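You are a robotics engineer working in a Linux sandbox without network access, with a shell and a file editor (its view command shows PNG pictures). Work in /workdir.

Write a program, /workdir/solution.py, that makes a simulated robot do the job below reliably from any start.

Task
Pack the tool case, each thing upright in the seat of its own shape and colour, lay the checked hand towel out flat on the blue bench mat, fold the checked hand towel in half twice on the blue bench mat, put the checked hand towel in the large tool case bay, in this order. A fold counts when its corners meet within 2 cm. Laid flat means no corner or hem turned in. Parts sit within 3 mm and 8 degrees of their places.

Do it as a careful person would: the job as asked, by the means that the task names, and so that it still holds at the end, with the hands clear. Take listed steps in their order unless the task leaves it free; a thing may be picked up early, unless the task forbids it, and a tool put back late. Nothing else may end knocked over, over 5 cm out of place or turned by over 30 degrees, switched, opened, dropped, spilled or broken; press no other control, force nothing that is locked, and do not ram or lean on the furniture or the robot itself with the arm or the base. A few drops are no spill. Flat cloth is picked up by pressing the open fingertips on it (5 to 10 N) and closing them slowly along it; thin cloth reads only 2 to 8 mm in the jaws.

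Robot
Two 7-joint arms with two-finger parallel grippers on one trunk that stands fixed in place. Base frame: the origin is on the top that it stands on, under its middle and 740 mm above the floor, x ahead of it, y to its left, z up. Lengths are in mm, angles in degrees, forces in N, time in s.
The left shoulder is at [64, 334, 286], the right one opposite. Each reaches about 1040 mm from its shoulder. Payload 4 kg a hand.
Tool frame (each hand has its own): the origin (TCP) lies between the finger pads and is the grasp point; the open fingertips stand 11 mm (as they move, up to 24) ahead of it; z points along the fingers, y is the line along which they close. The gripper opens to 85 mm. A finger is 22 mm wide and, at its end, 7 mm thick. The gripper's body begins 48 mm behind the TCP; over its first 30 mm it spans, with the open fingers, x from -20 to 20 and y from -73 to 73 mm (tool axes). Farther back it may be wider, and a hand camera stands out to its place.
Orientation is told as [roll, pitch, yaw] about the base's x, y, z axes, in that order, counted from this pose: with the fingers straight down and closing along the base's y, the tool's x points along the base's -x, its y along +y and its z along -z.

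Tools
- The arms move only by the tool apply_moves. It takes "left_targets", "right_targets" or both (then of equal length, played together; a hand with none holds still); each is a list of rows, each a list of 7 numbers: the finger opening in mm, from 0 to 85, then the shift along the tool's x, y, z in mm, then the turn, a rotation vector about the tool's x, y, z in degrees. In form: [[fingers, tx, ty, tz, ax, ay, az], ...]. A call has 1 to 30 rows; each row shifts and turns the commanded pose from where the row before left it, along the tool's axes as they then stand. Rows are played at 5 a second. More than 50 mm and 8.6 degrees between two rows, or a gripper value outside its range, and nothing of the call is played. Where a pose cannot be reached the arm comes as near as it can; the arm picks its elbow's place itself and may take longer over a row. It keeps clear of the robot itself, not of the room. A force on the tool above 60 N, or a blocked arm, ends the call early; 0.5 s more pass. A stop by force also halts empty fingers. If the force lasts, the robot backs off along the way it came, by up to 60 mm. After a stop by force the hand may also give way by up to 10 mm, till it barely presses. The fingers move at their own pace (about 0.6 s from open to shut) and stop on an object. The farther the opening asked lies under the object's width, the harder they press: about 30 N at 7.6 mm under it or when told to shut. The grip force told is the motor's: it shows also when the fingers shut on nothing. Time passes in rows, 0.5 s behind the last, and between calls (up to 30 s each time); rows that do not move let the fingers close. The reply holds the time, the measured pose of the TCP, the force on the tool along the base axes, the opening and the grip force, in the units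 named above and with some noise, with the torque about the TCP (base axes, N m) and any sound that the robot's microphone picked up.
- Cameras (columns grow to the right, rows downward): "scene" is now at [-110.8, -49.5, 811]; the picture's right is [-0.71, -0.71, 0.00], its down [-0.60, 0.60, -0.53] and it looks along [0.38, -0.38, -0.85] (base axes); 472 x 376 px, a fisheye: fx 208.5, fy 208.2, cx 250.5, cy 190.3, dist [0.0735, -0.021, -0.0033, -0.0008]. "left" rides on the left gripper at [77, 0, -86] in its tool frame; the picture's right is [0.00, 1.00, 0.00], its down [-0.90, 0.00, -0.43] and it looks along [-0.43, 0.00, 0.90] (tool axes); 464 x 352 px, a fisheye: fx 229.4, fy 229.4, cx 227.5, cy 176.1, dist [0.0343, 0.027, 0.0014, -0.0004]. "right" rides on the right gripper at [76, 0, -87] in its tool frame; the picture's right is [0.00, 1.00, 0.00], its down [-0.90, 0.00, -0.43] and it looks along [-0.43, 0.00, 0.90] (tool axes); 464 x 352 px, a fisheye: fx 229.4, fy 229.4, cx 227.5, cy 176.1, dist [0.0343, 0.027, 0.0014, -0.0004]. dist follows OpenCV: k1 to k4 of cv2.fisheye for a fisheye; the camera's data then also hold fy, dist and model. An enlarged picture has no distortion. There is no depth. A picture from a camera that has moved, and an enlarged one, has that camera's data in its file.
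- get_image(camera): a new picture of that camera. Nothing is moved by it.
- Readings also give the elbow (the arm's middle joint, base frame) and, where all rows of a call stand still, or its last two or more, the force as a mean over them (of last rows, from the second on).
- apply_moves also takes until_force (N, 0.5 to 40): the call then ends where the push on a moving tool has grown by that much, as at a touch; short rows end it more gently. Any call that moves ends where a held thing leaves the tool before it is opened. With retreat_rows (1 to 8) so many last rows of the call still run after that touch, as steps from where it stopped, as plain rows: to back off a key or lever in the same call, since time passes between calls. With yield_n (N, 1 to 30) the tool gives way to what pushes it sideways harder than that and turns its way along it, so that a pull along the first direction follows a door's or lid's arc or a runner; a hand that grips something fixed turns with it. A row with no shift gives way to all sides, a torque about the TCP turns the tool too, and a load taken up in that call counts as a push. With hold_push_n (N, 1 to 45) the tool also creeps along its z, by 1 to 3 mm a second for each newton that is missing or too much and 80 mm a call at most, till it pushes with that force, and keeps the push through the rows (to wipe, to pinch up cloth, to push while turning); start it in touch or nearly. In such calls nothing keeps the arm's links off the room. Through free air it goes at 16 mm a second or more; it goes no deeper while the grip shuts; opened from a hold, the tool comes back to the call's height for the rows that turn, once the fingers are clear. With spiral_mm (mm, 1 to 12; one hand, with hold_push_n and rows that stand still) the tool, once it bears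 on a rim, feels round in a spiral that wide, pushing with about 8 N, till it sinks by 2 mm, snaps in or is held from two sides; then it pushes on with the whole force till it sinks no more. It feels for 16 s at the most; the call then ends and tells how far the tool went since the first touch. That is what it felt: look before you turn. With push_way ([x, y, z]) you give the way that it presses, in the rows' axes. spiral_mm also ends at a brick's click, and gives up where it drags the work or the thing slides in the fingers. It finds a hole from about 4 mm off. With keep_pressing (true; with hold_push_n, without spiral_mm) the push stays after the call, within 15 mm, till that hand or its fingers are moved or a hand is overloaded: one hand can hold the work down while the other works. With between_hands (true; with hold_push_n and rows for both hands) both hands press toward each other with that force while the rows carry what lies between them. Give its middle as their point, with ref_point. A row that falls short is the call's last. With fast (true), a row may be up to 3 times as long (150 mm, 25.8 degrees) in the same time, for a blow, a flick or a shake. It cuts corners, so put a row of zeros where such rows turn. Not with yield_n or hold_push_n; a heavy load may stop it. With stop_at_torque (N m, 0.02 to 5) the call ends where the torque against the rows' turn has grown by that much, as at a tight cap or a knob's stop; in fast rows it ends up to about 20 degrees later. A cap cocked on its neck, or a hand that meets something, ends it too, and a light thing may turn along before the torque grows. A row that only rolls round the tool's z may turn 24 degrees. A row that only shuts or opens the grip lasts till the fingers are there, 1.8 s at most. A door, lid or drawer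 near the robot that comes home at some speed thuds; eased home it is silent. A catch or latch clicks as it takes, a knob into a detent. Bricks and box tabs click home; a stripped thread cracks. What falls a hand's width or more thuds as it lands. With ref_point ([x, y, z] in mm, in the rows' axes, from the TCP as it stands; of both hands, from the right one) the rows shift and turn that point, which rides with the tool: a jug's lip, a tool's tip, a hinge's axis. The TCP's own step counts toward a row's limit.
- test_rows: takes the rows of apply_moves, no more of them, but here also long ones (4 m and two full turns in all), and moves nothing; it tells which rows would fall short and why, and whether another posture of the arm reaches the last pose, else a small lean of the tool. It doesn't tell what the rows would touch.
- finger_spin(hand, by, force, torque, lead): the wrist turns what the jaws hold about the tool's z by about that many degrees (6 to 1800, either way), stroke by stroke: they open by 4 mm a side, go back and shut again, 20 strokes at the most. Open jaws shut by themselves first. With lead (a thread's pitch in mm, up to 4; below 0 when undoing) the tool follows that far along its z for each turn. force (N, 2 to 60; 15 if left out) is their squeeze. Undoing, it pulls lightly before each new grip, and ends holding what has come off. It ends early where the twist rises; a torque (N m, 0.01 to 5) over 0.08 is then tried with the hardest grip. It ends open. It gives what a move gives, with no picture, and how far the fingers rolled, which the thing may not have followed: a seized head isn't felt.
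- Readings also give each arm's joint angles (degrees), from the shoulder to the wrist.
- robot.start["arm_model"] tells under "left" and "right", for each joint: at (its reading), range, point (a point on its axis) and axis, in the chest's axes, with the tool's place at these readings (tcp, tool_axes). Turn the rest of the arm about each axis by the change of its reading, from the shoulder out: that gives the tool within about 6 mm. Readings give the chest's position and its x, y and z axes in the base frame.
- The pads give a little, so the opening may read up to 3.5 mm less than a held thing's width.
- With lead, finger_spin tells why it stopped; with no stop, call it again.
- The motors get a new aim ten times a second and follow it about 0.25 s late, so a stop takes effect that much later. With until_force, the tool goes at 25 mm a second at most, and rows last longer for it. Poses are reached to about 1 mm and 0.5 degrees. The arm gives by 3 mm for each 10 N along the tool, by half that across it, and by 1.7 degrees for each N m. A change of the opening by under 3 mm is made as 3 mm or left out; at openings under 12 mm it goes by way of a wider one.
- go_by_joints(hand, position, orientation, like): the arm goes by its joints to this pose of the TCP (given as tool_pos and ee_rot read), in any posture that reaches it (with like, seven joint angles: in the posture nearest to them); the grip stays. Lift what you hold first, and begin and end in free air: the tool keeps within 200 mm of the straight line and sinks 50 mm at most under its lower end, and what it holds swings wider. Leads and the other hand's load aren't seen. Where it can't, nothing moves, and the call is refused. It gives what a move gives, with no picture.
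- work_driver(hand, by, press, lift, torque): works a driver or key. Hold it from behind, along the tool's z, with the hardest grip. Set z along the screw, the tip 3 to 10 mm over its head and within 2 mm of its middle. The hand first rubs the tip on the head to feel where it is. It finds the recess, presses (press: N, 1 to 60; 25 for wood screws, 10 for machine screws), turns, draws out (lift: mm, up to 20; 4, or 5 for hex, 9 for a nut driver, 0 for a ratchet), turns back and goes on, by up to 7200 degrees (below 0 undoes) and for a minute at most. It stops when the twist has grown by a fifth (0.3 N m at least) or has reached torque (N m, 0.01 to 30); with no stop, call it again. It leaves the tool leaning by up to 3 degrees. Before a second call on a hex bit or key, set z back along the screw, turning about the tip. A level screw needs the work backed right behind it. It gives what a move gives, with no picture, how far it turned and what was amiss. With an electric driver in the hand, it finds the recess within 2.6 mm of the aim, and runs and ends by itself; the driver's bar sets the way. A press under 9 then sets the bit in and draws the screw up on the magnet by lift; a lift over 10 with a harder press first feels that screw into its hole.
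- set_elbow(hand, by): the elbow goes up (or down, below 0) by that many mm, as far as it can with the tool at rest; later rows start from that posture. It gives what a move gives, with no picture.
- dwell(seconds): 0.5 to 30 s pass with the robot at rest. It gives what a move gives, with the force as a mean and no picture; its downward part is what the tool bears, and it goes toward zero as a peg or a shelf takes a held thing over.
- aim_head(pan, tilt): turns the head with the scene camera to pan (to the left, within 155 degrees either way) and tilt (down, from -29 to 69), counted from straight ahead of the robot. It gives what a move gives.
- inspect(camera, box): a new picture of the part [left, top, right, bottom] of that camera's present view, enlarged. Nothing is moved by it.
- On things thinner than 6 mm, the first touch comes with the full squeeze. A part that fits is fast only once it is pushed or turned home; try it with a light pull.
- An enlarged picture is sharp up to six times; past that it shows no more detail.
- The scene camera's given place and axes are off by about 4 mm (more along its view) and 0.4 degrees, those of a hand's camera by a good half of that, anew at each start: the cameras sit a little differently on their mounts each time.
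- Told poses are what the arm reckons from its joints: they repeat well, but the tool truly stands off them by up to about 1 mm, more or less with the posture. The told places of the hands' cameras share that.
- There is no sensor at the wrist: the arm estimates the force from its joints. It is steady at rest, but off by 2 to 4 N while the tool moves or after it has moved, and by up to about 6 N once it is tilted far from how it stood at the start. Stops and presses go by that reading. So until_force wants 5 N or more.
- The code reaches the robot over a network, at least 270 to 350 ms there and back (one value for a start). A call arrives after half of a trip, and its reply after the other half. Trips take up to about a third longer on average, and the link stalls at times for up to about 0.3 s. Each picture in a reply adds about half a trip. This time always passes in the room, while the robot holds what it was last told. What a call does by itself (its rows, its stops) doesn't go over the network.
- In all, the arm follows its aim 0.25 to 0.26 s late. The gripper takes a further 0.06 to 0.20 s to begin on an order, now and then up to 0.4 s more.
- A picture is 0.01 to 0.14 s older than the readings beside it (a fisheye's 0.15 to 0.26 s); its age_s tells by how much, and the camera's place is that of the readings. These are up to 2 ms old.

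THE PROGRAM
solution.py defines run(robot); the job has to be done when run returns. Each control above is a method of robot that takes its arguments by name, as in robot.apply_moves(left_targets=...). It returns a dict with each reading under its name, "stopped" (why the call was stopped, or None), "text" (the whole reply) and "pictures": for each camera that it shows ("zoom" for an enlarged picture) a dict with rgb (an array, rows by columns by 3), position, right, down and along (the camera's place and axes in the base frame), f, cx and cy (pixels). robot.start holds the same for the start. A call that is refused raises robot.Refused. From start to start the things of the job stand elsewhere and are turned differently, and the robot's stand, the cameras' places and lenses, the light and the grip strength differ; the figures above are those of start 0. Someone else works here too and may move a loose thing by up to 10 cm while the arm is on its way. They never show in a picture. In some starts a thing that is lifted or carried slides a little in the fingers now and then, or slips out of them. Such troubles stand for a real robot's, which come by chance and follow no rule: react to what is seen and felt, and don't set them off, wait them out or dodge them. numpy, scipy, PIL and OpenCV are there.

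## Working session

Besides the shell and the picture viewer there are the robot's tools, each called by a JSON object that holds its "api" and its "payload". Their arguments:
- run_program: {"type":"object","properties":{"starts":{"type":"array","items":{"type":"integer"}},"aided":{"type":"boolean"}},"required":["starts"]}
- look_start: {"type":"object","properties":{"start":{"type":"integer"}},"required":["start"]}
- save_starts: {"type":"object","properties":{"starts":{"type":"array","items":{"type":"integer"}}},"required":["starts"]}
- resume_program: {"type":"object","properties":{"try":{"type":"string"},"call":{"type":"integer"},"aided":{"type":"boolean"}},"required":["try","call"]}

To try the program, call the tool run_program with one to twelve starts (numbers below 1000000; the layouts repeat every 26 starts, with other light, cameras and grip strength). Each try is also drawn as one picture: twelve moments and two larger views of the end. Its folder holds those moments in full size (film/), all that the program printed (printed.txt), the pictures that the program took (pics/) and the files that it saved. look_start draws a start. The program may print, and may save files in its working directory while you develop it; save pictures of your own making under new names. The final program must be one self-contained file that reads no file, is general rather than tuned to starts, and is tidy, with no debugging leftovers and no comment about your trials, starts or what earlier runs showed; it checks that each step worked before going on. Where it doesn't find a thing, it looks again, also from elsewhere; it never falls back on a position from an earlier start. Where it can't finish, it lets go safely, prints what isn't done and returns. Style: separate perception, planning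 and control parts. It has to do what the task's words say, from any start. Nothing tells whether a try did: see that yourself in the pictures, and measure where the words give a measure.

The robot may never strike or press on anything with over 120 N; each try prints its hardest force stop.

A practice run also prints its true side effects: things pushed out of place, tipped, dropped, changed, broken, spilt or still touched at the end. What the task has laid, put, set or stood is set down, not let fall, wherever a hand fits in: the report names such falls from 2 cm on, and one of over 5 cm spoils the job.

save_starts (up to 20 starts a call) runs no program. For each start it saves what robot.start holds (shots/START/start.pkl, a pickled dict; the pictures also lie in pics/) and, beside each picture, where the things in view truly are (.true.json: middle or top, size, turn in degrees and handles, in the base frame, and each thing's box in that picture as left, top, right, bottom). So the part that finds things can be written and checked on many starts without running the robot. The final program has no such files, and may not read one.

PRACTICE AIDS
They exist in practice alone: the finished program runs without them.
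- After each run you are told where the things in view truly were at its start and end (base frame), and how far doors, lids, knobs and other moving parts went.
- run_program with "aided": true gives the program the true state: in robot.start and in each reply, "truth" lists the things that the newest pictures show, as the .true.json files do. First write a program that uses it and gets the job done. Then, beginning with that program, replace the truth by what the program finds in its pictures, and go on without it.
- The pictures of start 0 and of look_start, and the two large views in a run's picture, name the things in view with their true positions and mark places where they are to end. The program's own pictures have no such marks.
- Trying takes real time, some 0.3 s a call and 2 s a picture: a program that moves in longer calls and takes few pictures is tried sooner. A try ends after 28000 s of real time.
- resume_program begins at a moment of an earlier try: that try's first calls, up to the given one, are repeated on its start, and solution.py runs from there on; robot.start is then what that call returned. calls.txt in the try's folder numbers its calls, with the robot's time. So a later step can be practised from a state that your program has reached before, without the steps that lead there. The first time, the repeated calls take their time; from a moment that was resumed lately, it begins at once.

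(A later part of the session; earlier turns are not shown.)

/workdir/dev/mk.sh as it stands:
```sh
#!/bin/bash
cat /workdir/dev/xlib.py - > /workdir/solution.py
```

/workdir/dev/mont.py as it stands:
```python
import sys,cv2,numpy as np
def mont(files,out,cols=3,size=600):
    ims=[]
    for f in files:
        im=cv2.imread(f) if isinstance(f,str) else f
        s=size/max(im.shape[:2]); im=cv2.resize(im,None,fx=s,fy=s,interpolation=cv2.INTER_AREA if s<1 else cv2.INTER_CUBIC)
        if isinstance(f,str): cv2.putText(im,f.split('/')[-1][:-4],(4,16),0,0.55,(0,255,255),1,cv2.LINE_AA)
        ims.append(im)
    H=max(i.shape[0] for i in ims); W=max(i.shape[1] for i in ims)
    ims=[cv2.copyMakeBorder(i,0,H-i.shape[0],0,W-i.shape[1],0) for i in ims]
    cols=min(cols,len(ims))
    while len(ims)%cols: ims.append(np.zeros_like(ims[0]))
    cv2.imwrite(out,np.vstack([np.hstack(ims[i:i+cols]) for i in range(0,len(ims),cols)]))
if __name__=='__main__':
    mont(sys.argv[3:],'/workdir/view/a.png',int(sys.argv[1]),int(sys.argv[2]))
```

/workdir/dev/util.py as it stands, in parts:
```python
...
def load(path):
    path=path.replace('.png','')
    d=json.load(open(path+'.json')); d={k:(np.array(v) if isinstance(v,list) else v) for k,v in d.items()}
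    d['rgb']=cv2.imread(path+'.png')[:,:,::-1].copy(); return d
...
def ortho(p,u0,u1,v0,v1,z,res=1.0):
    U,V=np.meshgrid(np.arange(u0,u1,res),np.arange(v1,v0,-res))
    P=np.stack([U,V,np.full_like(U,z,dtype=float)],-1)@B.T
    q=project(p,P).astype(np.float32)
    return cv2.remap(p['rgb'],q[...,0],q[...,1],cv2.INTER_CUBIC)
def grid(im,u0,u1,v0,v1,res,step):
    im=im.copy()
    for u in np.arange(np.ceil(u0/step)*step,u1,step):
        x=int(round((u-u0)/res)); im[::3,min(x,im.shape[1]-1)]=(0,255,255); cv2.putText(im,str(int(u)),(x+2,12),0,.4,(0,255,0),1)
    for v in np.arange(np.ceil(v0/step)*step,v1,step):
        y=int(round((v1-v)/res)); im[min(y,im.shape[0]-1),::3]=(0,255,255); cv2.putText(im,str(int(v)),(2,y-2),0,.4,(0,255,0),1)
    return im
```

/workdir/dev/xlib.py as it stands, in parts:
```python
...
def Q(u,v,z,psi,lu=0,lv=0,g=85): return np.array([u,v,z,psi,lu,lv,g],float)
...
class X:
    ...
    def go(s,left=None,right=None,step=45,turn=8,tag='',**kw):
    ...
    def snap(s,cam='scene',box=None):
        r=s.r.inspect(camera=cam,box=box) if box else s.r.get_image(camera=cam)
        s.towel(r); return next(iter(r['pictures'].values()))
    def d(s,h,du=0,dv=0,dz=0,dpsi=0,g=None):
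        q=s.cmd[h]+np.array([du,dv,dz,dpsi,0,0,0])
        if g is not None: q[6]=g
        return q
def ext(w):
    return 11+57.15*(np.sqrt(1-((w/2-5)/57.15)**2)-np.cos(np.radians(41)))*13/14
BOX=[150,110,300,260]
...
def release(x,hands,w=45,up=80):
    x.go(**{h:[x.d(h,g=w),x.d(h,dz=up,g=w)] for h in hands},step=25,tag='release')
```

View /workdir/view/a.png

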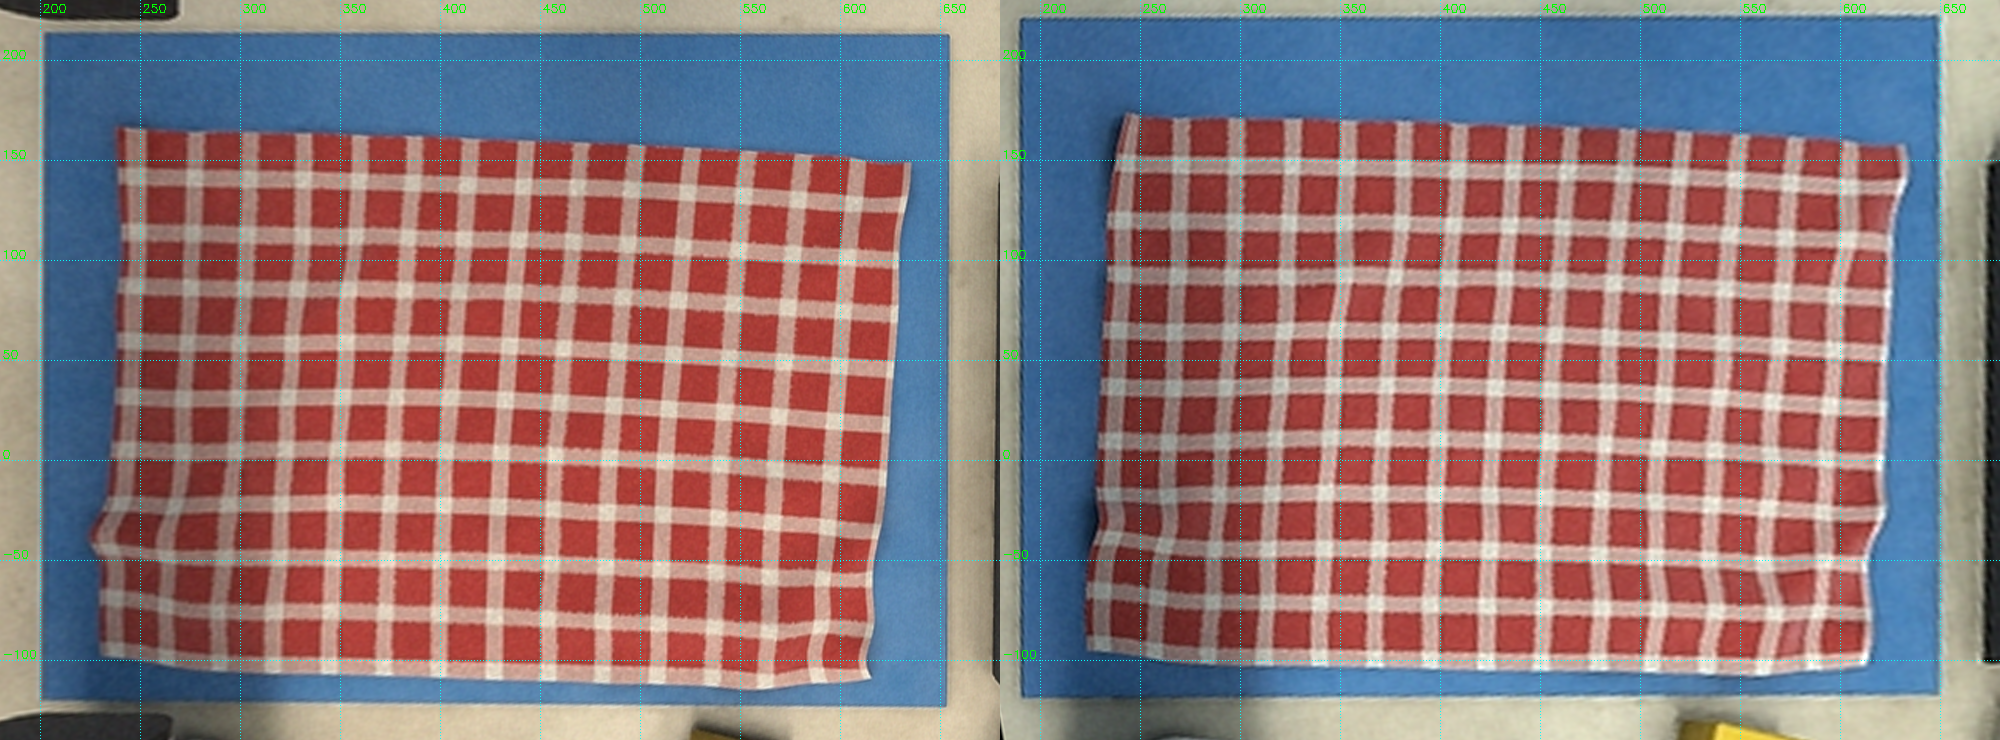

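```bash
cd /workdir; cat runs/010_start0/calls.txt | tail -1; cat >> dev/xlib.py <<'E'
def pinch(x,poses,w=36,surf=3,push=7,seq=(.5,0,0)):
    x.go(**{h:np.r_[q[:2],70,q[3:6],w] for h,q in poses.items()},tag='above')
    x.go(**{h:np.r_[q[:2],surf+ext(w)+1,q[3:6],w] for h,q in poses.items()},step=15,tag='near')
    x.go(**{h:[np.r_[q[:2],surf+ext(w)+1,q[3:6],g*w] for g in (1,1,1)+tuple(seq)] for h,q in poses.items()},hold_push_n=push,tag='pinch')
def look(x):
    x.go(left=Q(100,200,300,180),right=Q(470,70,330,180)); return x.snap('right',[110,20,350,220])
E
dev/mk.sh <<'E'
def run(robot):
    x=X(robot)
    x.snap('right')
    a,b=x.tc[1][:2],x.tc[2][:2]
    e=(b-a)/np.linalg.norm(b-a); n=-np.array([-e[1],e[0]]); psi=np.degrees(np.arctan2(e[1],e[0]))+180
    pl=a+18*e+14*n; pr=b-18*e+14*n; L=np.linalg.norm(pl-pr)
    x.go(left=Q(*pl,150,psi,g=36),right=Q(*pr,150,psi,g=36))
    pinch(x,{'left':Q(*pl,0,psi),'right':Q(*pr,0,psi)})
    x.go(left=[x.d('left',dz=15),Q(425-L/2,190,40,180,g=0),Q(425-L/2,190,30,180,g=0)],right=[x.d('right',dz=15),Q(425+L/2,190,40,180,g=0),Q(425+L/2,190,30,180,g=0)],step=15,tag='drag')
    release(x,['left','right'],36,100)
    look(x)
E
```

```text
63 126.5 s inspect
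```

{"api": "resume_program", "payload": {"try": "010_start0", "call": 63, "aided": true}}

```text
start 0: the program ran to its end; ended at 148 s after 9 calls; force stops 0; side effects: none; picture: runs/011_start0/film.png
truly, at the start (base frame, mm): solder reel middle [179.0, -442.0, 15.0], turned -141.0 degrees; signal finder middle [254.0, -512.0, 17.0], turned 32.0 degrees; flux tin middle [318.0, -644.0, 11.0], turned -67.0 degrees; aerial splitter middle [394.0, -606.0, 14.0], turned -60.0 degrees; fuse carton middle [450.0, -668.0, 12.0], turned -24.0 degrees; tape roll middle [467.0, -747.0, 10.0], turned -41.0 degrees; meter battery middle [501.0, -810.0, 9.0], turned -27.0 degrees; power adaptor middle [587.0, -825.0, 23.0], turned 40.0 degrees; checked hand towel middle [729.0, -229.0, 20.0], its own corners [[720.0, -305.0, 1.0], [607.0, -207.0, 2.0], [681.0, -145.0, 23.0], [842.0, -226.0, 1.0]], 26% lying open; blue bench mat top [332.0, -269.0, 3.0], turned -45.0 degrees; large tool case bay top [552.0, -530.0, 5.0], turned -45.0 degrees
truly, at the end (base frame, mm): solder reel middle [179.0, -442.0, 15.0], turned -141.0 degrees; signal finder middle [254.0, -512.0, 17.0], turned 32.0 degrees; flux tin middle [318.0, -644.0, 11.0], turned -67.0 degrees; aerial splitter middle [394.0, -606.0, 14.0], turned -60.0 degrees; fuse carton middle [450.0, -668.0, 12.0], turned -24.0 degrees; tape roll middle [467.0, -747.0, 10.0], turned -41.0 degrees; meter battery middle [501.0, -810.0, 9.0], turned -27.0 degrees; power adaptor middle [587.0, -825.0, 23.0], turned 40.0 degrees; checked hand towel middle [347.0, -238.0, 5.0], its own corners [[115.0, -185.0, 4.0], [316.0, -17.0, 21.0], [570.0, -291.0, 20.0], [384.0, -471.0, 4.0]], 98%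 lying open; blue bench mat top [332.0, -269.0, 3.0], turned -45.0 degrees; large tool case bay top [555.0, -533.0, 5.0], turned -45.0 degrees; lamp starter middle [-7.0, -78.0, 17.0], turned -45.0 degrees
   towel [[227, -101, 4], [243, 163, 17], [635, 150, 4], [617, -109, 4]] mid [429.  24.   5.] open 0.98 top 17.0 {}
[129.9 rt1.8]  l [259.9, 148.7, 149.0, 178.3, -0.1, -0.2, 36.0] F[0.4, 1.6, -0.1] gf0.0 j[72, 31, 18, 96, -12, 54, -3] r [615.7, 135.5, 150.9, 178.3, 0.3, -0.3, 36.5] F[1.0, 0.3, -0.2] gf0.1 j[10, 32, 17, 96, -10, 54, -36] 
[131.1 rt0.7] above l [259.6, 148.3, 68.9, 178.3, -0.2, -0.2, 36.0] F[-1.1, -0.1, 1.3] gf0.0 j[70, 39, 15, 101, -14, 42, -1] r [616.3, 135.3, 70.2, 177.9, -0.1, -0.3, 36.5] F[-1.3, 0.9, 1.2] gf0.1 j[8, 39, 15, 100, -14, 43, -34] 
[132.6 rt1.7] near l [259.8, 148.5, 27.2, 178.3, -0.1, -0.3, 36.0] F[-1.4, 1.0, 5.3] gf0.5 j[70, 43, 14, 102, -17, 37, 1] r [615.7, 135.3, 27.8, 177.9, -0.1, -0.3, 36.5] F[-0.2, 1.5, -0.8] gf0.1 j[7, 44, 13, 101, -15, 37, -33] 
[139.8 rt17.5] pinch l [261.0, 147.6, 28.8, 178.2, 0.1, -0.3, 2.8] F[-1.5, -0.8, 5.8] gf7.1 j[70, 43, 14, 102, -17, 37, 1] r [616.9, 134.6, 28.6, 177.8, 0.2, -0.1, 2.5] F[0.6, -1.0, 7.2] gf13.6 j[8, 43, 13, 102, -15, 37, -33] 
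[141.8 rt5.6] drag l [245.6, 190.9, 28.9, 180.0, -0.1, 0.1, 2.8] F[0.9, 0.8, 1.1] gf7.2 j[65, 41, 14, 107, -16, 34, 4] r [601.9, 191.1, 28.7, 180.0, 0.1, -0.1, 2.5] F[-2.5, -0.1, 4.0] gf13.3 j[13, 46, 14, 95, -15, 41, -37] 
[145.3 rt5.2] release l [245.7, 190.4, 128.5, 180.0, -0.1, 0.2, 35.5] F[-0.9, -0.5, -1.4] gf0.1 j[68, 31, 17, 102, -11, 49, 0] r [602.2, 190.5, 124.9, 180.0, 0.1, -0.1, 36.5] F[-0.6, 0.1, -0.2] gf0.0 j[14, 37, 16, 91, -12, 54, -40] 
[147.5 rt1.3]  l [99.5, 200.5, 298.3, 180.2, -0.2, 0.2, 84.8] F[0.6, 1.3, 0.8] gf0.0 j[75, 0, 16, 108, 0, 72, -14] r [469.9, 70.1, 325.0, 180.3, 0.0, -0.1, 85.2] F[-0.4, 1.9, -0.3] gf0.0 j[24, 2, 17, 101, -1, 77, -52] 
   towel [[212, -49, 4], [235, 211, 21], [609, 197, 20], [605, -62, 4]] mid [414.  77.   5.] open 0.98 top 21.0 {}
```

```bash
cd /workdir; cat > dev/oview.py <<'E'
import sys; sys.path.insert(0,'/workdir/dev')
from util import *
from mont import mont
ims=[]
for f in sys.argv[2:]:
    p=load(f); a=grid(ortho(p,160,700,-140,280,5,.8),160,700,-140,280,.8,50)[:,:,::-1].copy()
    cv2.putText(a,'/'.join(f.split('/')[-3::2]),(30,32),0,.55,(0,255,255),1); ims.append(a)
mont(ims,'/workdir/view/a.png',int(sys.argv[1]),675 if int(sys.argv[1])<=2 else 1900//int(sys.argv[1]))
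E
python3 dev/oview.py 1 $(ls runs/011_start0/pics/*zoom.png | tail -1); tail -1 runs/011_start0/calls.txt
dev/mk.sh <<'E'
def run(robot):
    x=X(robot)
    x.snap('right')
    a,b,a2,b2=x.tc[0][:2],x.tc[3][:2],x.tc[1][:2],x.tc[2][:2]
    e=(b-a)/np.linalg.norm(b-a); n=np.array([-e[1],e[0]]); psi=np.degrees(np.arctan2(e[1],e[0]))+180
    pl=a+18*e+12*n; pr=b-18*e+12*n
    x.go(left=Q(*pl,150,psi,g=36),right=Q(*pr,150,psi,g=36))
    pinch(x,{'left':Q(*pl,0,psi),'right':Q(*pr,0,psi)},seq=(0,0,0))
    x.snap('right')
    def path(p,W):
        out=[]
        for t in (.1,.25,.4,.5,.6,.75,.9,1):
            z=28+min(t*1.05,1.05*(1-t)+.03,.44)*W
            out.append(Q(*(p+n*t*W),z,psi,*(-n*25*np.clip((t-.2)/.6,0,1)),g=0))
        return out
    x.go(left=path(pl,250),right=path(pr,250),step=25,tag='fold')
    x.snap('right'); x.snap('scene',BOX)
    release(x,['left','right'],36,100)
    look(x)
E
```

```text
72 147.8 s inspect
```

View /workdir/view/a.png

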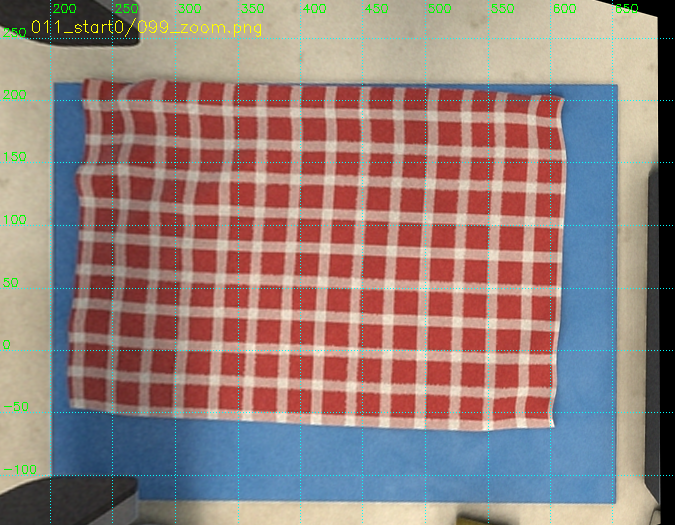

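{"api": "resume_program", "payload": {"try": "011_start0", "call": 72, "aided": true}}

```text
start 0: the program ran to its end; ended at 170 s after 12 calls; force stops 0; side effects: none; picture: runs/012_start0/film.png
truly, at the start (base frame, mm): solder reel middle [179.0, -442.0, 15.0], turned -141.0 degrees; signal finder middle [254.0, -512.0, 17.0], turned 32.0 degrees; flux tin middle [318.0, -644.0, 11.0], turned -67.0 degrees; aerial splitter middle [394.0, -606.0, 14.0], turned -60.0 degrees; fuse carton middle [450.0, -668.0, 12.0], turned -24.0 degrees; tape roll middle [467.0, -747.0, 10.0], turned -41.0 degrees; meter battery middle [501.0, -810.0, 9.0], turned -27.0 degrees; power adaptor middle [587.0, -825.0, 23.0], turned 40.0 degrees; checked hand towel middle [729.0, -229.0, 20.0], its own corners [[720.0, -305.0, 1.0], [607.0, -207.0, 2.0], [681.0, -145.0, 23.0], [842.0, -226.0, 1.0]], 26% lying open; blue bench mat top [332.0, -269.0, 3.0], turned -45.0 degrees; large tool case bay top [552.0, -530.0, 5.0], turned -45.0 degrees
truly, at the end (base frame, mm): solder reel middle [179.0, -442.0, 15.0], turned -141.0 degrees; signal finder middle [254.0, -512.0, 17.0], turned 32.0 degrees; flux tin middle [318.0, -644.0, 11.0], turned -67.0 degrees; aerial splitter middle [394.0, -606.0, 14.0], turned -60.0 degrees; fuse carton middle [450.0, -668.0, 12.0], turned -24.0 degrees; tape roll middle [467.0, -747.0, 10.0], turned -41.0 degrees; power adaptor middle [587.0, -825.0, 23.0], turned 40.0 degrees; checked hand towel middle [401.0, -183.0, 6.0], its own corners [[317.0, 5.0, 21.0], [305.0, -14.0, 4.0], [578.0, -289.0, 9.0], [584.0, -259.0, 17.0]], 54% lying open; blue bench mat top [332.0, -269.0, 3.0], turned -45.0 degrees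; large tool case bay top [555.0, -533.0, 5.0], turned -45.0 degrees; lamp starter middle [-7.0, -78.0, 17.0], turned -45.0 degrees
   towel [[212, -49, 4], [235, 211, 21], [609, 197, 20], [605, -62, 4]] mid [414.  77.   5.] open 0.98 top 21.0 {}
[151.5 rt2.7]  l [229.9, -37.8, 151.1, 178.1, 0.0, 0.1, 36.5] F[-0.8, 2.0, -1.1] gf0.0 j[89, 37, 12, 84, -8, 60, -28] r [587.5, -47.4, 151.3, 178.2, 0.1, 0.2, 36.0] F[-1.0, 2.3, 1.0] gf0.1 j[0, 18, 26, 120, -11, 44, -14] 
[153.5 rt1.6] above l [230.2, -38.7, 70.8, 178.1, 0.0, 0.1, 36.5] F[-1.2, 0.6, 0.4] gf0.0 j[88, 44, 10, 88, -9, 49, -27] r [586.5, -48.0, 71.0, 178.2, 0.1, 0.2, 36.0] F[0.0, 1.3, 0.8] gf0.0 j[-6, 28, 20, 125, -19, 29, -6] 
[154.9 rt2.0] near l [229.7, -38.7, 27.7, 178.1, -0.1, 0.1, 36.5] F[-1.3, 0.5, 1.3] gf0.1 j[87, 48, 9, 90, -10, 43, -27] r [586.5, -48.8, 27.7, 178.2, 0.0, 0.2, 36.0] F[-0.4, 0.8, 2.3] gf0.7 j[-10, 35, 14, 127, -24, 21, -2] 
[157.4 rt7.4] pinch l [232.1, -38.0, 28.6, 178.2, 0.3, 0.2, 2.0] F[-1.3, 2.1, 6.7] gf29.8 j[87, 48, 10, 90, -10, 43, -27] r [587.3, -46.5, 28.6, 178.4, 0.2, 0.7, 2.5] F[-2.1, 4.1, 7.3] gf29.6 j[-11, 34, 14, 127, -24, 21, -2] 
   towel [[221, -40, 4], [231, 197, 19], [614, 190, 17], [600, -47, 4]] mid [414.  66.   5.] open 0.92 top 20.0 {}
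[162.5 rt14.5] fold l [237.0, 211.4, 30.4, 178.2, -1.0, -25.3, 2.0] F[2.5, -0.9, 0.3] gf30.0 j[30, 45, -9, 108, -32, 37, 37] r [594.0, 198.7, 30.1, 178.1, -1.2, -25.7, 2.5] F[-1.3, -0.2, 0.1] gf30.2 j[26, 62, 28, 68, -10, 76, -50] 
   towel [[235, 184, 7], [227, 207, 4], [614, 194, 6], [607, 187, 9]] mid [414. 148.   7.] open 0.45 top 23.0 {}
   towel [[235, 184, 7], [227, 207, 4], [614, 194, 7], [607, 187, 9]] mid [414. 148.   7.] open 0.45 top 23.0 {}
[166.5 rt6.9] release l [236.7, 212.3, 130.3, 178.2, -1.0, -25.1, 36.0] F[-0.7, -1.6, -0.8] gf0.2 j[31, 33, -7, 105, -27, 51, 29] r [595.2, 200.0, 130.4, 178.0, -1.1, -25.6, 36.5] F[0.4, 0.9, -0.2] gf0.1 j[26, 54, 29, 64, -7, 87, -49] 
[169.4 rt2.6]  l [99.6, 201.3, 295.6, 180.0, -0.2, 0.0, 85.2] F[-2.1, 1.4, -1.0] gf0.0 j[52, 1, -7, 108, 0, 71, -14] r [471.6, 71.9, 326.4, 180.0, -0.1, -0.7, 85.2] F[-0.8, -0.4, 0.6] gf0.1 j[37, 3, 30, 100, -1, 78, -51] 
   towel [[221, 228, 21], [226, 206, 4], [613, 204, 9], [596, 230, 17]] mid [413. 154.   6.] open 0.54 top 21.0 {}
```

```bash
cd /workdir; python3 dev/mont.py 4 470 $(ls runs/012_start0/pics/*.png | tail -n 4)
```

```text
(no output)
```

View /workdir/view/a.png

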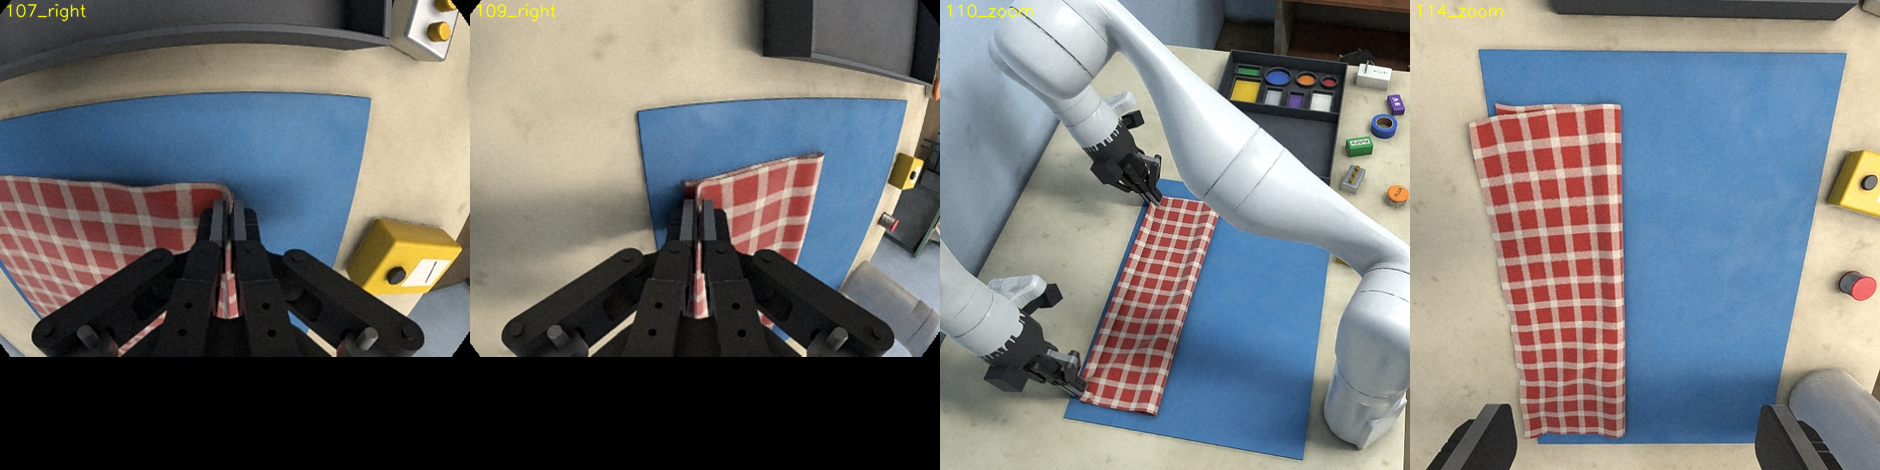

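```bash
cd /workdir; cat >> dev/xlib.py <<'E'
def pinch(x,poses,w=36,surf=3,push=7,seq=(0,0,0)):
    x.go(**{h:np.r_[q[:2],surf+ext(w)+2,q[3:6],w] for h,q in poses.items()},step=25,tag='near')
    x.go(**{h:[np.r_[q[:2],surf+ext(w)+2,q[3:6],g*w] for g in (1,1,1,1)+tuple(seq)] for h,q in poses.items()},hold_push_n=push,tag='pinch')
def arc(p,n,W,psi,lean=25,z1=30,top=.44):
    out=[]
    for t in (.1,.25,.4,.5,.6,.75,.9,1):
        z=28+min(t*1.05,1.05*(1-t),top)*W+(z1-28)*t
        out.append(Q(*(p+n*t*W),z,psi,*(-n*lean*np.clip((t-.2)/.6,0,1)),g=0))
    return out
E
dev/mk.sh <<'E'
def run(robot):
    x=X(robot)
    x.snap('right')
    a,b,a2,b2=x.tc[0][:2],x.tc[3][:2],x.tc[1][:2],x.tc[2][:2]
    e=(b-a)/np.linalg.norm(b-a); n=np.array([-e[1],e[0]]); psi=np.degrees(np.arctan2(e[1],e[0]))+180
    pl=a+55*e+12*n; pr=b-55*e+12*n
    x.go(left=Q(*pl,100,psi,g=36),right=Q(*pr,100,psi,g=36))
    pinch(x,{'left':Q(*pl,0,psi),'right':Q(*pr,0,psi)})
    x.go(left=arc(pl,n,225,psi),right=arc(pr,n,225,psi),step=25,tag='fold')
    x.snap('scene',BOX)
    release(x,['left','right'],36,100)
    look(x)
    a=(x.tc[0]+x.tc[1])[:2]/2; b=(x.tc[2]+x.tc[3])[:2]/2
    e=(b-a)/np.linalg.norm(b-a); n=np.array([-e[1],e[0]]); psi=np.degrees(np.arctan2(e[1],e[0]))+270
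    p=a-60*n+12*e
    x.go(right=Q(*p,100,psi,g=36))
    pinch(x,{'right':Q(*p,0,psi)})
    x.snap('right')
    x.go(right=arc(p,e,345,psi,z1=33),step=25,tag='fold2')
    x.snap('scene',BOX)
    release(x,['right'],36,100)
    look(x)
E
```

```text
(no output)
```

{"api": "resume_program", "payload": {"try": "011_start0", "call": 72, "aided": true}}

```text
start 0: the program ran to its end; ended at 193 s after 18 calls; force stops 0; side effects: none; picture: runs/013_start0/film.png
truly, at the start (base frame, mm): solder reel middle [179.0, -442.0, 15.0], turned -141.0 degrees; signal finder middle [254.0, -512.0, 17.0], turned 32.0 degrees; flux tin middle [318.0, -644.0, 11.0], turned -67.0 degrees; aerial splitter middle [394.0, -606.0, 14.0], turned -60.0 degrees; fuse carton middle [450.0, -668.0, 12.0], turned -24.0 degrees; tape roll middle [467.0, -747.0, 10.0], turned -41.0 degrees; meter battery middle [501.0, -810.0, 9.0], turned -27.0 degrees; power adaptor middle [587.0, -825.0, 23.0], turned 40.0 degrees; checked hand towel middle [729.0, -229.0, 20.0], its own corners [[720.0, -305.0, 1.0], [607.0, -207.0, 2.0], [681.0, -145.0, 23.0], [842.0, -226.0, 1.0]], 26% lying open; blue bench mat top [332.0, -269.0, 3.0], turned -45.0 degrees; large tool case bay top [552.0, -530.0, 5.0], turned -45.0 degrees
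truly, at the end (base frame, mm): solder reel middle [179.0, -442.0, 15.0], turned -141.0 degrees; signal finder middle [254.0, -512.0, 17.0], turned 32.0 degrees; flux tin middle [318.0, -644.0, 11.0], turned -67.0 degrees; aerial splitter middle [394.0, -606.0, 14.0], turned -60.0 degrees; fuse carton middle [450.0, -668.0, 12.0], turned -24.0 degrees; tape roll middle [467.0, -747.0, 10.0], turned -41.0 degrees; power adaptor middle [587.0, -825.0, 23.0], turned 40.0 degrees; checked hand towel middle [470.0, -264.0, 8.0], its own corners [[574.0, -304.0, 17.0], [565.0, -284.0, 27.0], [581.0, -293.0, 12.0], [577.0, -290.0, 19.0]], 26% lying open; blue bench mat top [332.0, -269.0, 3.0], turned -45.0 degrees; large tool case bay top [555.0, -533.0, 5.0], turned -45.0 degrees; lamp starter middle [-7.0, -78.0, 17.0], turned -45.0 degrees; blue t-shirt middle [-140.0, 128.0, 22.0], its own corners (two of the hem, then the upper outer ends) [[-159.0, 76.0, 3.0], [-141.0, 135.0, 2.0], [-73.0, 108.0, 1.0], [-252.0, 179.0, 2.0]], the middle of its top edge [-133.0, 185.0, 2.0], 22% lying open
6.0] F[-0.3, 0.6, -1.0] gf0.0 j[85, 51, 10, 83, -11, 47, -24] r [549.6, -47.0, 28.9, 178.4, 0.1, -0.0, 36.5] F[0.3, 0.3, 1.5] gf0.0 j[-9, 32, 12, 132, -23, 17, -6] 
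[156.5 rt5.7] pinch l [269.1, -37.6, 28.4, 178.1, 0.5, 0.2, 2.5] F[-1.1, 1.4, 6.3] gf30.3 j[85, 51, 10, 83, -10, 47, -24] r [550.2, -45.7, 28.0, 178.4, 0.1, 0.5, 2.5] F[0.4, 1.8, 6.6] gf19.8 j[-10, 32, 11, 133, -23, 16, -6] 
[160.1 rt9.5] fold l [273.1, 183.1, 28.6, 178.3, -1.1, -25.4, 2.5] F[-2.8, -2.8, 7.0] gf29.9 j[34, 47, -9, 101, -30, 39, 31] r [557.2, 175.8, 28.8, 178.1, -1.2, -25.7, 2.5] F[-1.8, -1.6, 7.0] gf20.2 j[29, 58, 26, 78, -9, 70, -52] 
   towel [[225, 157, 23], [233, 204, 22], [613, 190, 17], [605, 148, 10]] mid [415. 135.   6.] open 0.5 top 25.0 {}
[164.5 rt7.5] release l [273.0, 185.2, 124.7, 178.3, -1.1, -25.3, 36.5] F[-1.7, 0.7, -1.1] gf0.1 j[35, 36, -7, 98, -27, 51, 24] r [557.3, 176.4, 127.1, 178.1, -1.0, -25.3, 36.5] F[0.4, 1.4, 0.0] gf0.0 j[30, 49, 28, 75, -6, 81, -51] 
[166.9 rt1.3]  l [100.2, 198.9, 295.8, 179.9, -0.4, -0.1, 85.2] F[-0.4, 1.5, -0.4] gf0.1 j[54, 1, -5, 108, 0, 72, -14] r [470.2, 70.3, 327.8, 179.8, -0.1, -0.2, 85.2] F[-0.5, 2.3, -0.1] gf0.1 j[35, 2, 29, 101, -1, 78, -52] 
   towel [[222, 215, 17], [233, 217, 19], [614, 203, 15], [611, 197, 25]] mid [416. 148.   6.] open 0.51 top 25.0 {}
[171.6 rt2.5]  r [236.4, 154.5, 97.4, 267.3, -0.0, -0.1, 36.5] F[0.3, 0.4, 1.3] gf0.0 j[44, 25, -9, 122, 7, 34, -16] 
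[173.0 rt1.3] near r [236.5, 155.1, 27.5, 267.3, 0.2, -0.1, 36.8] F[-0.8, 1.2, 7.5] gf0.9 j[47, 35, -6, 125, 10, 21, -18] 
[180.0 rt14.9] pinch r [237.2, 155.7, 29.3, 267.4, 0.1, -0.2, 4.0] F[0.7, 0.8, 6.9] gf10.4 j[47, 35, -6, 124, 9, 21, -18] 
   towel [[217, 200, 28], [230, 209, 12], [603, 202, 15], [599, 194, 25]] mid [404. 150.   6.] open 0.47 top 36.0 {}
[185.7 rt13.9] fold2 r [581.0, 139.9, 30.3, 267.5, -25.3, 1.0, 4.0] F[-2.7, 1.4, 3.0] gf10.5 j[-16, 54, -13, 85, -7, 62, 53] 
   towel [[566, 186, 38], [566, 185, 36], [608, 202, 14], [604, 199, 22]] mid [509. 146.   8.] open 0.26 top 44.0 {}
[188.5 rt5.5] release r [581.4, 140.3, 130.0, 267.4, -25.1, 1.1, 36.0] F[-0.2, 1.2, -2.0] gf0.1 j[-16, 44, -14, 82, -7, 74, 50] 
[192.3 rt1.9]  l [100.4, 199.0, 295.6, 179.9, -0.5, -0.1, 85.2] F[-0.3, 1.4, -0.4] gf0.1 j[54, 1, -5, 108, 0, 72, -14] r [470.1, 69.2, 327.5, 179.8, -0.1, 0.0, 85.2] F[-1.5, 0.9, 0.1] gf0.1 j[9, 2, 1, 100, 0, 77, -53] 
   towel [[621, 191, 17], [600, 199, 27], [618, 204, 12], [613, 203, 19]] mid [519. 146.   8.] open 0.26 top 28.0 {}
```

```bash
cd /workdir; python3 dev/mont.py 3 600 $(ls runs/013_start0/pics/*.png | tail -n 5); tail -1 runs/013_start0/calls.txt
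```

```text
90 192.6 s inspect
```

View /workdir/view/a.png

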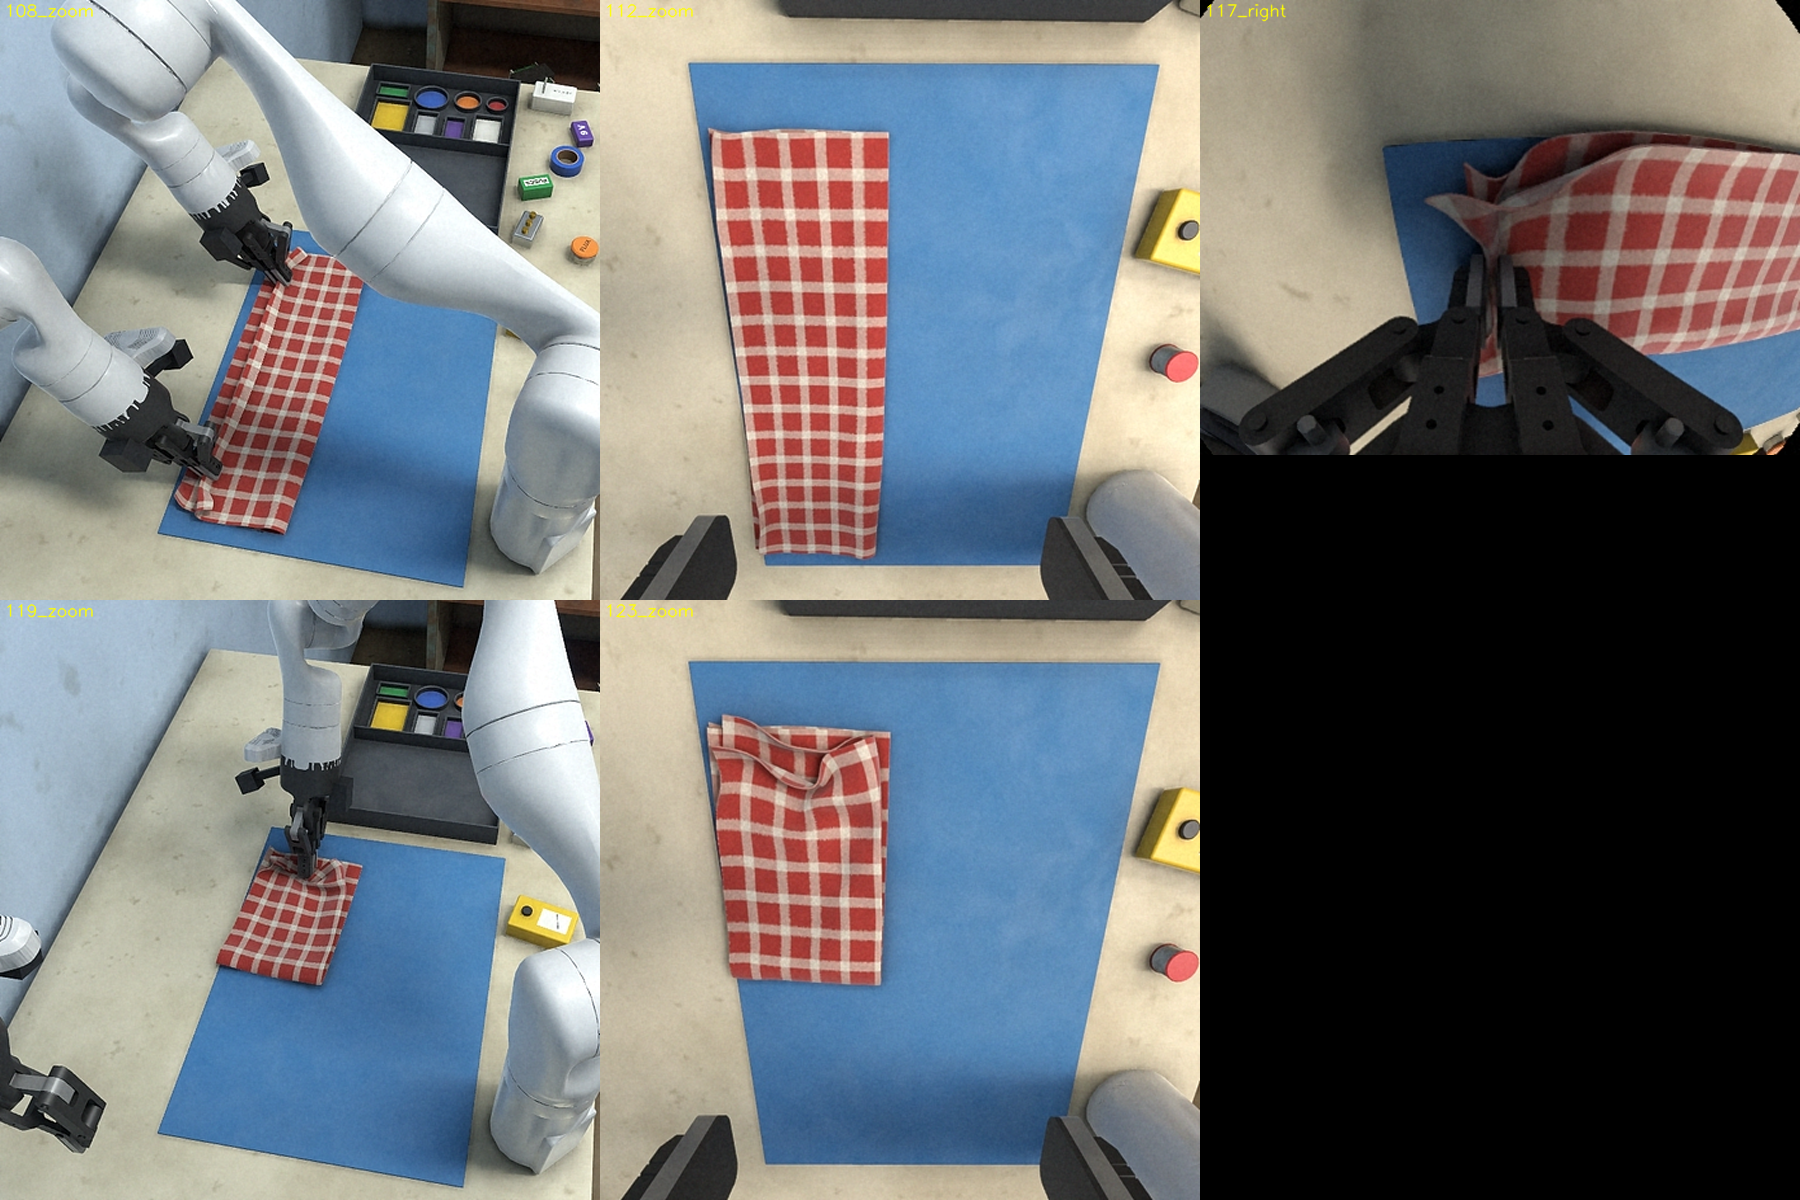

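```bash
cd /workdir; dev/mk.sh <<'E'
def run(robot):
    x=X(robot); x.rep=lambda *a:None
    truth={}; log=[]
    def pic(box):
        r=robot.inspect(camera='right',box=box)
        for t in r['truth']: truth[t['name']]=t
        log.append((r['pictures']['zoom'],x.cmd['right'].copy()))
    x.go(right=[Q(700,-190,260,180)])
    for u in (560,740,920):
        x.go(right=Q(u,-185,200,180)); pic([117,10,337,230])
    x.go(right=Q(880,15,170,180)); pic([107,0,347,240])
    x.go(right=Q(900,90,120,150)); pic([87,0,367,280])
    for n,t in truth.items():
        if 'size' in t and 'centre' in t and n!='tool case' and n!='lamp starter':
            c=np.array(t['centre'])@B
            if c[0]>560:
                x.go(right=Q(c[0]-30,c[1],100,180)); pic([157,60,297,200])
    pickle.dump((log,truth),open('data.pkl','wb'))
    print(time.time()-x.t0)
E
```

```text
(no output)
```

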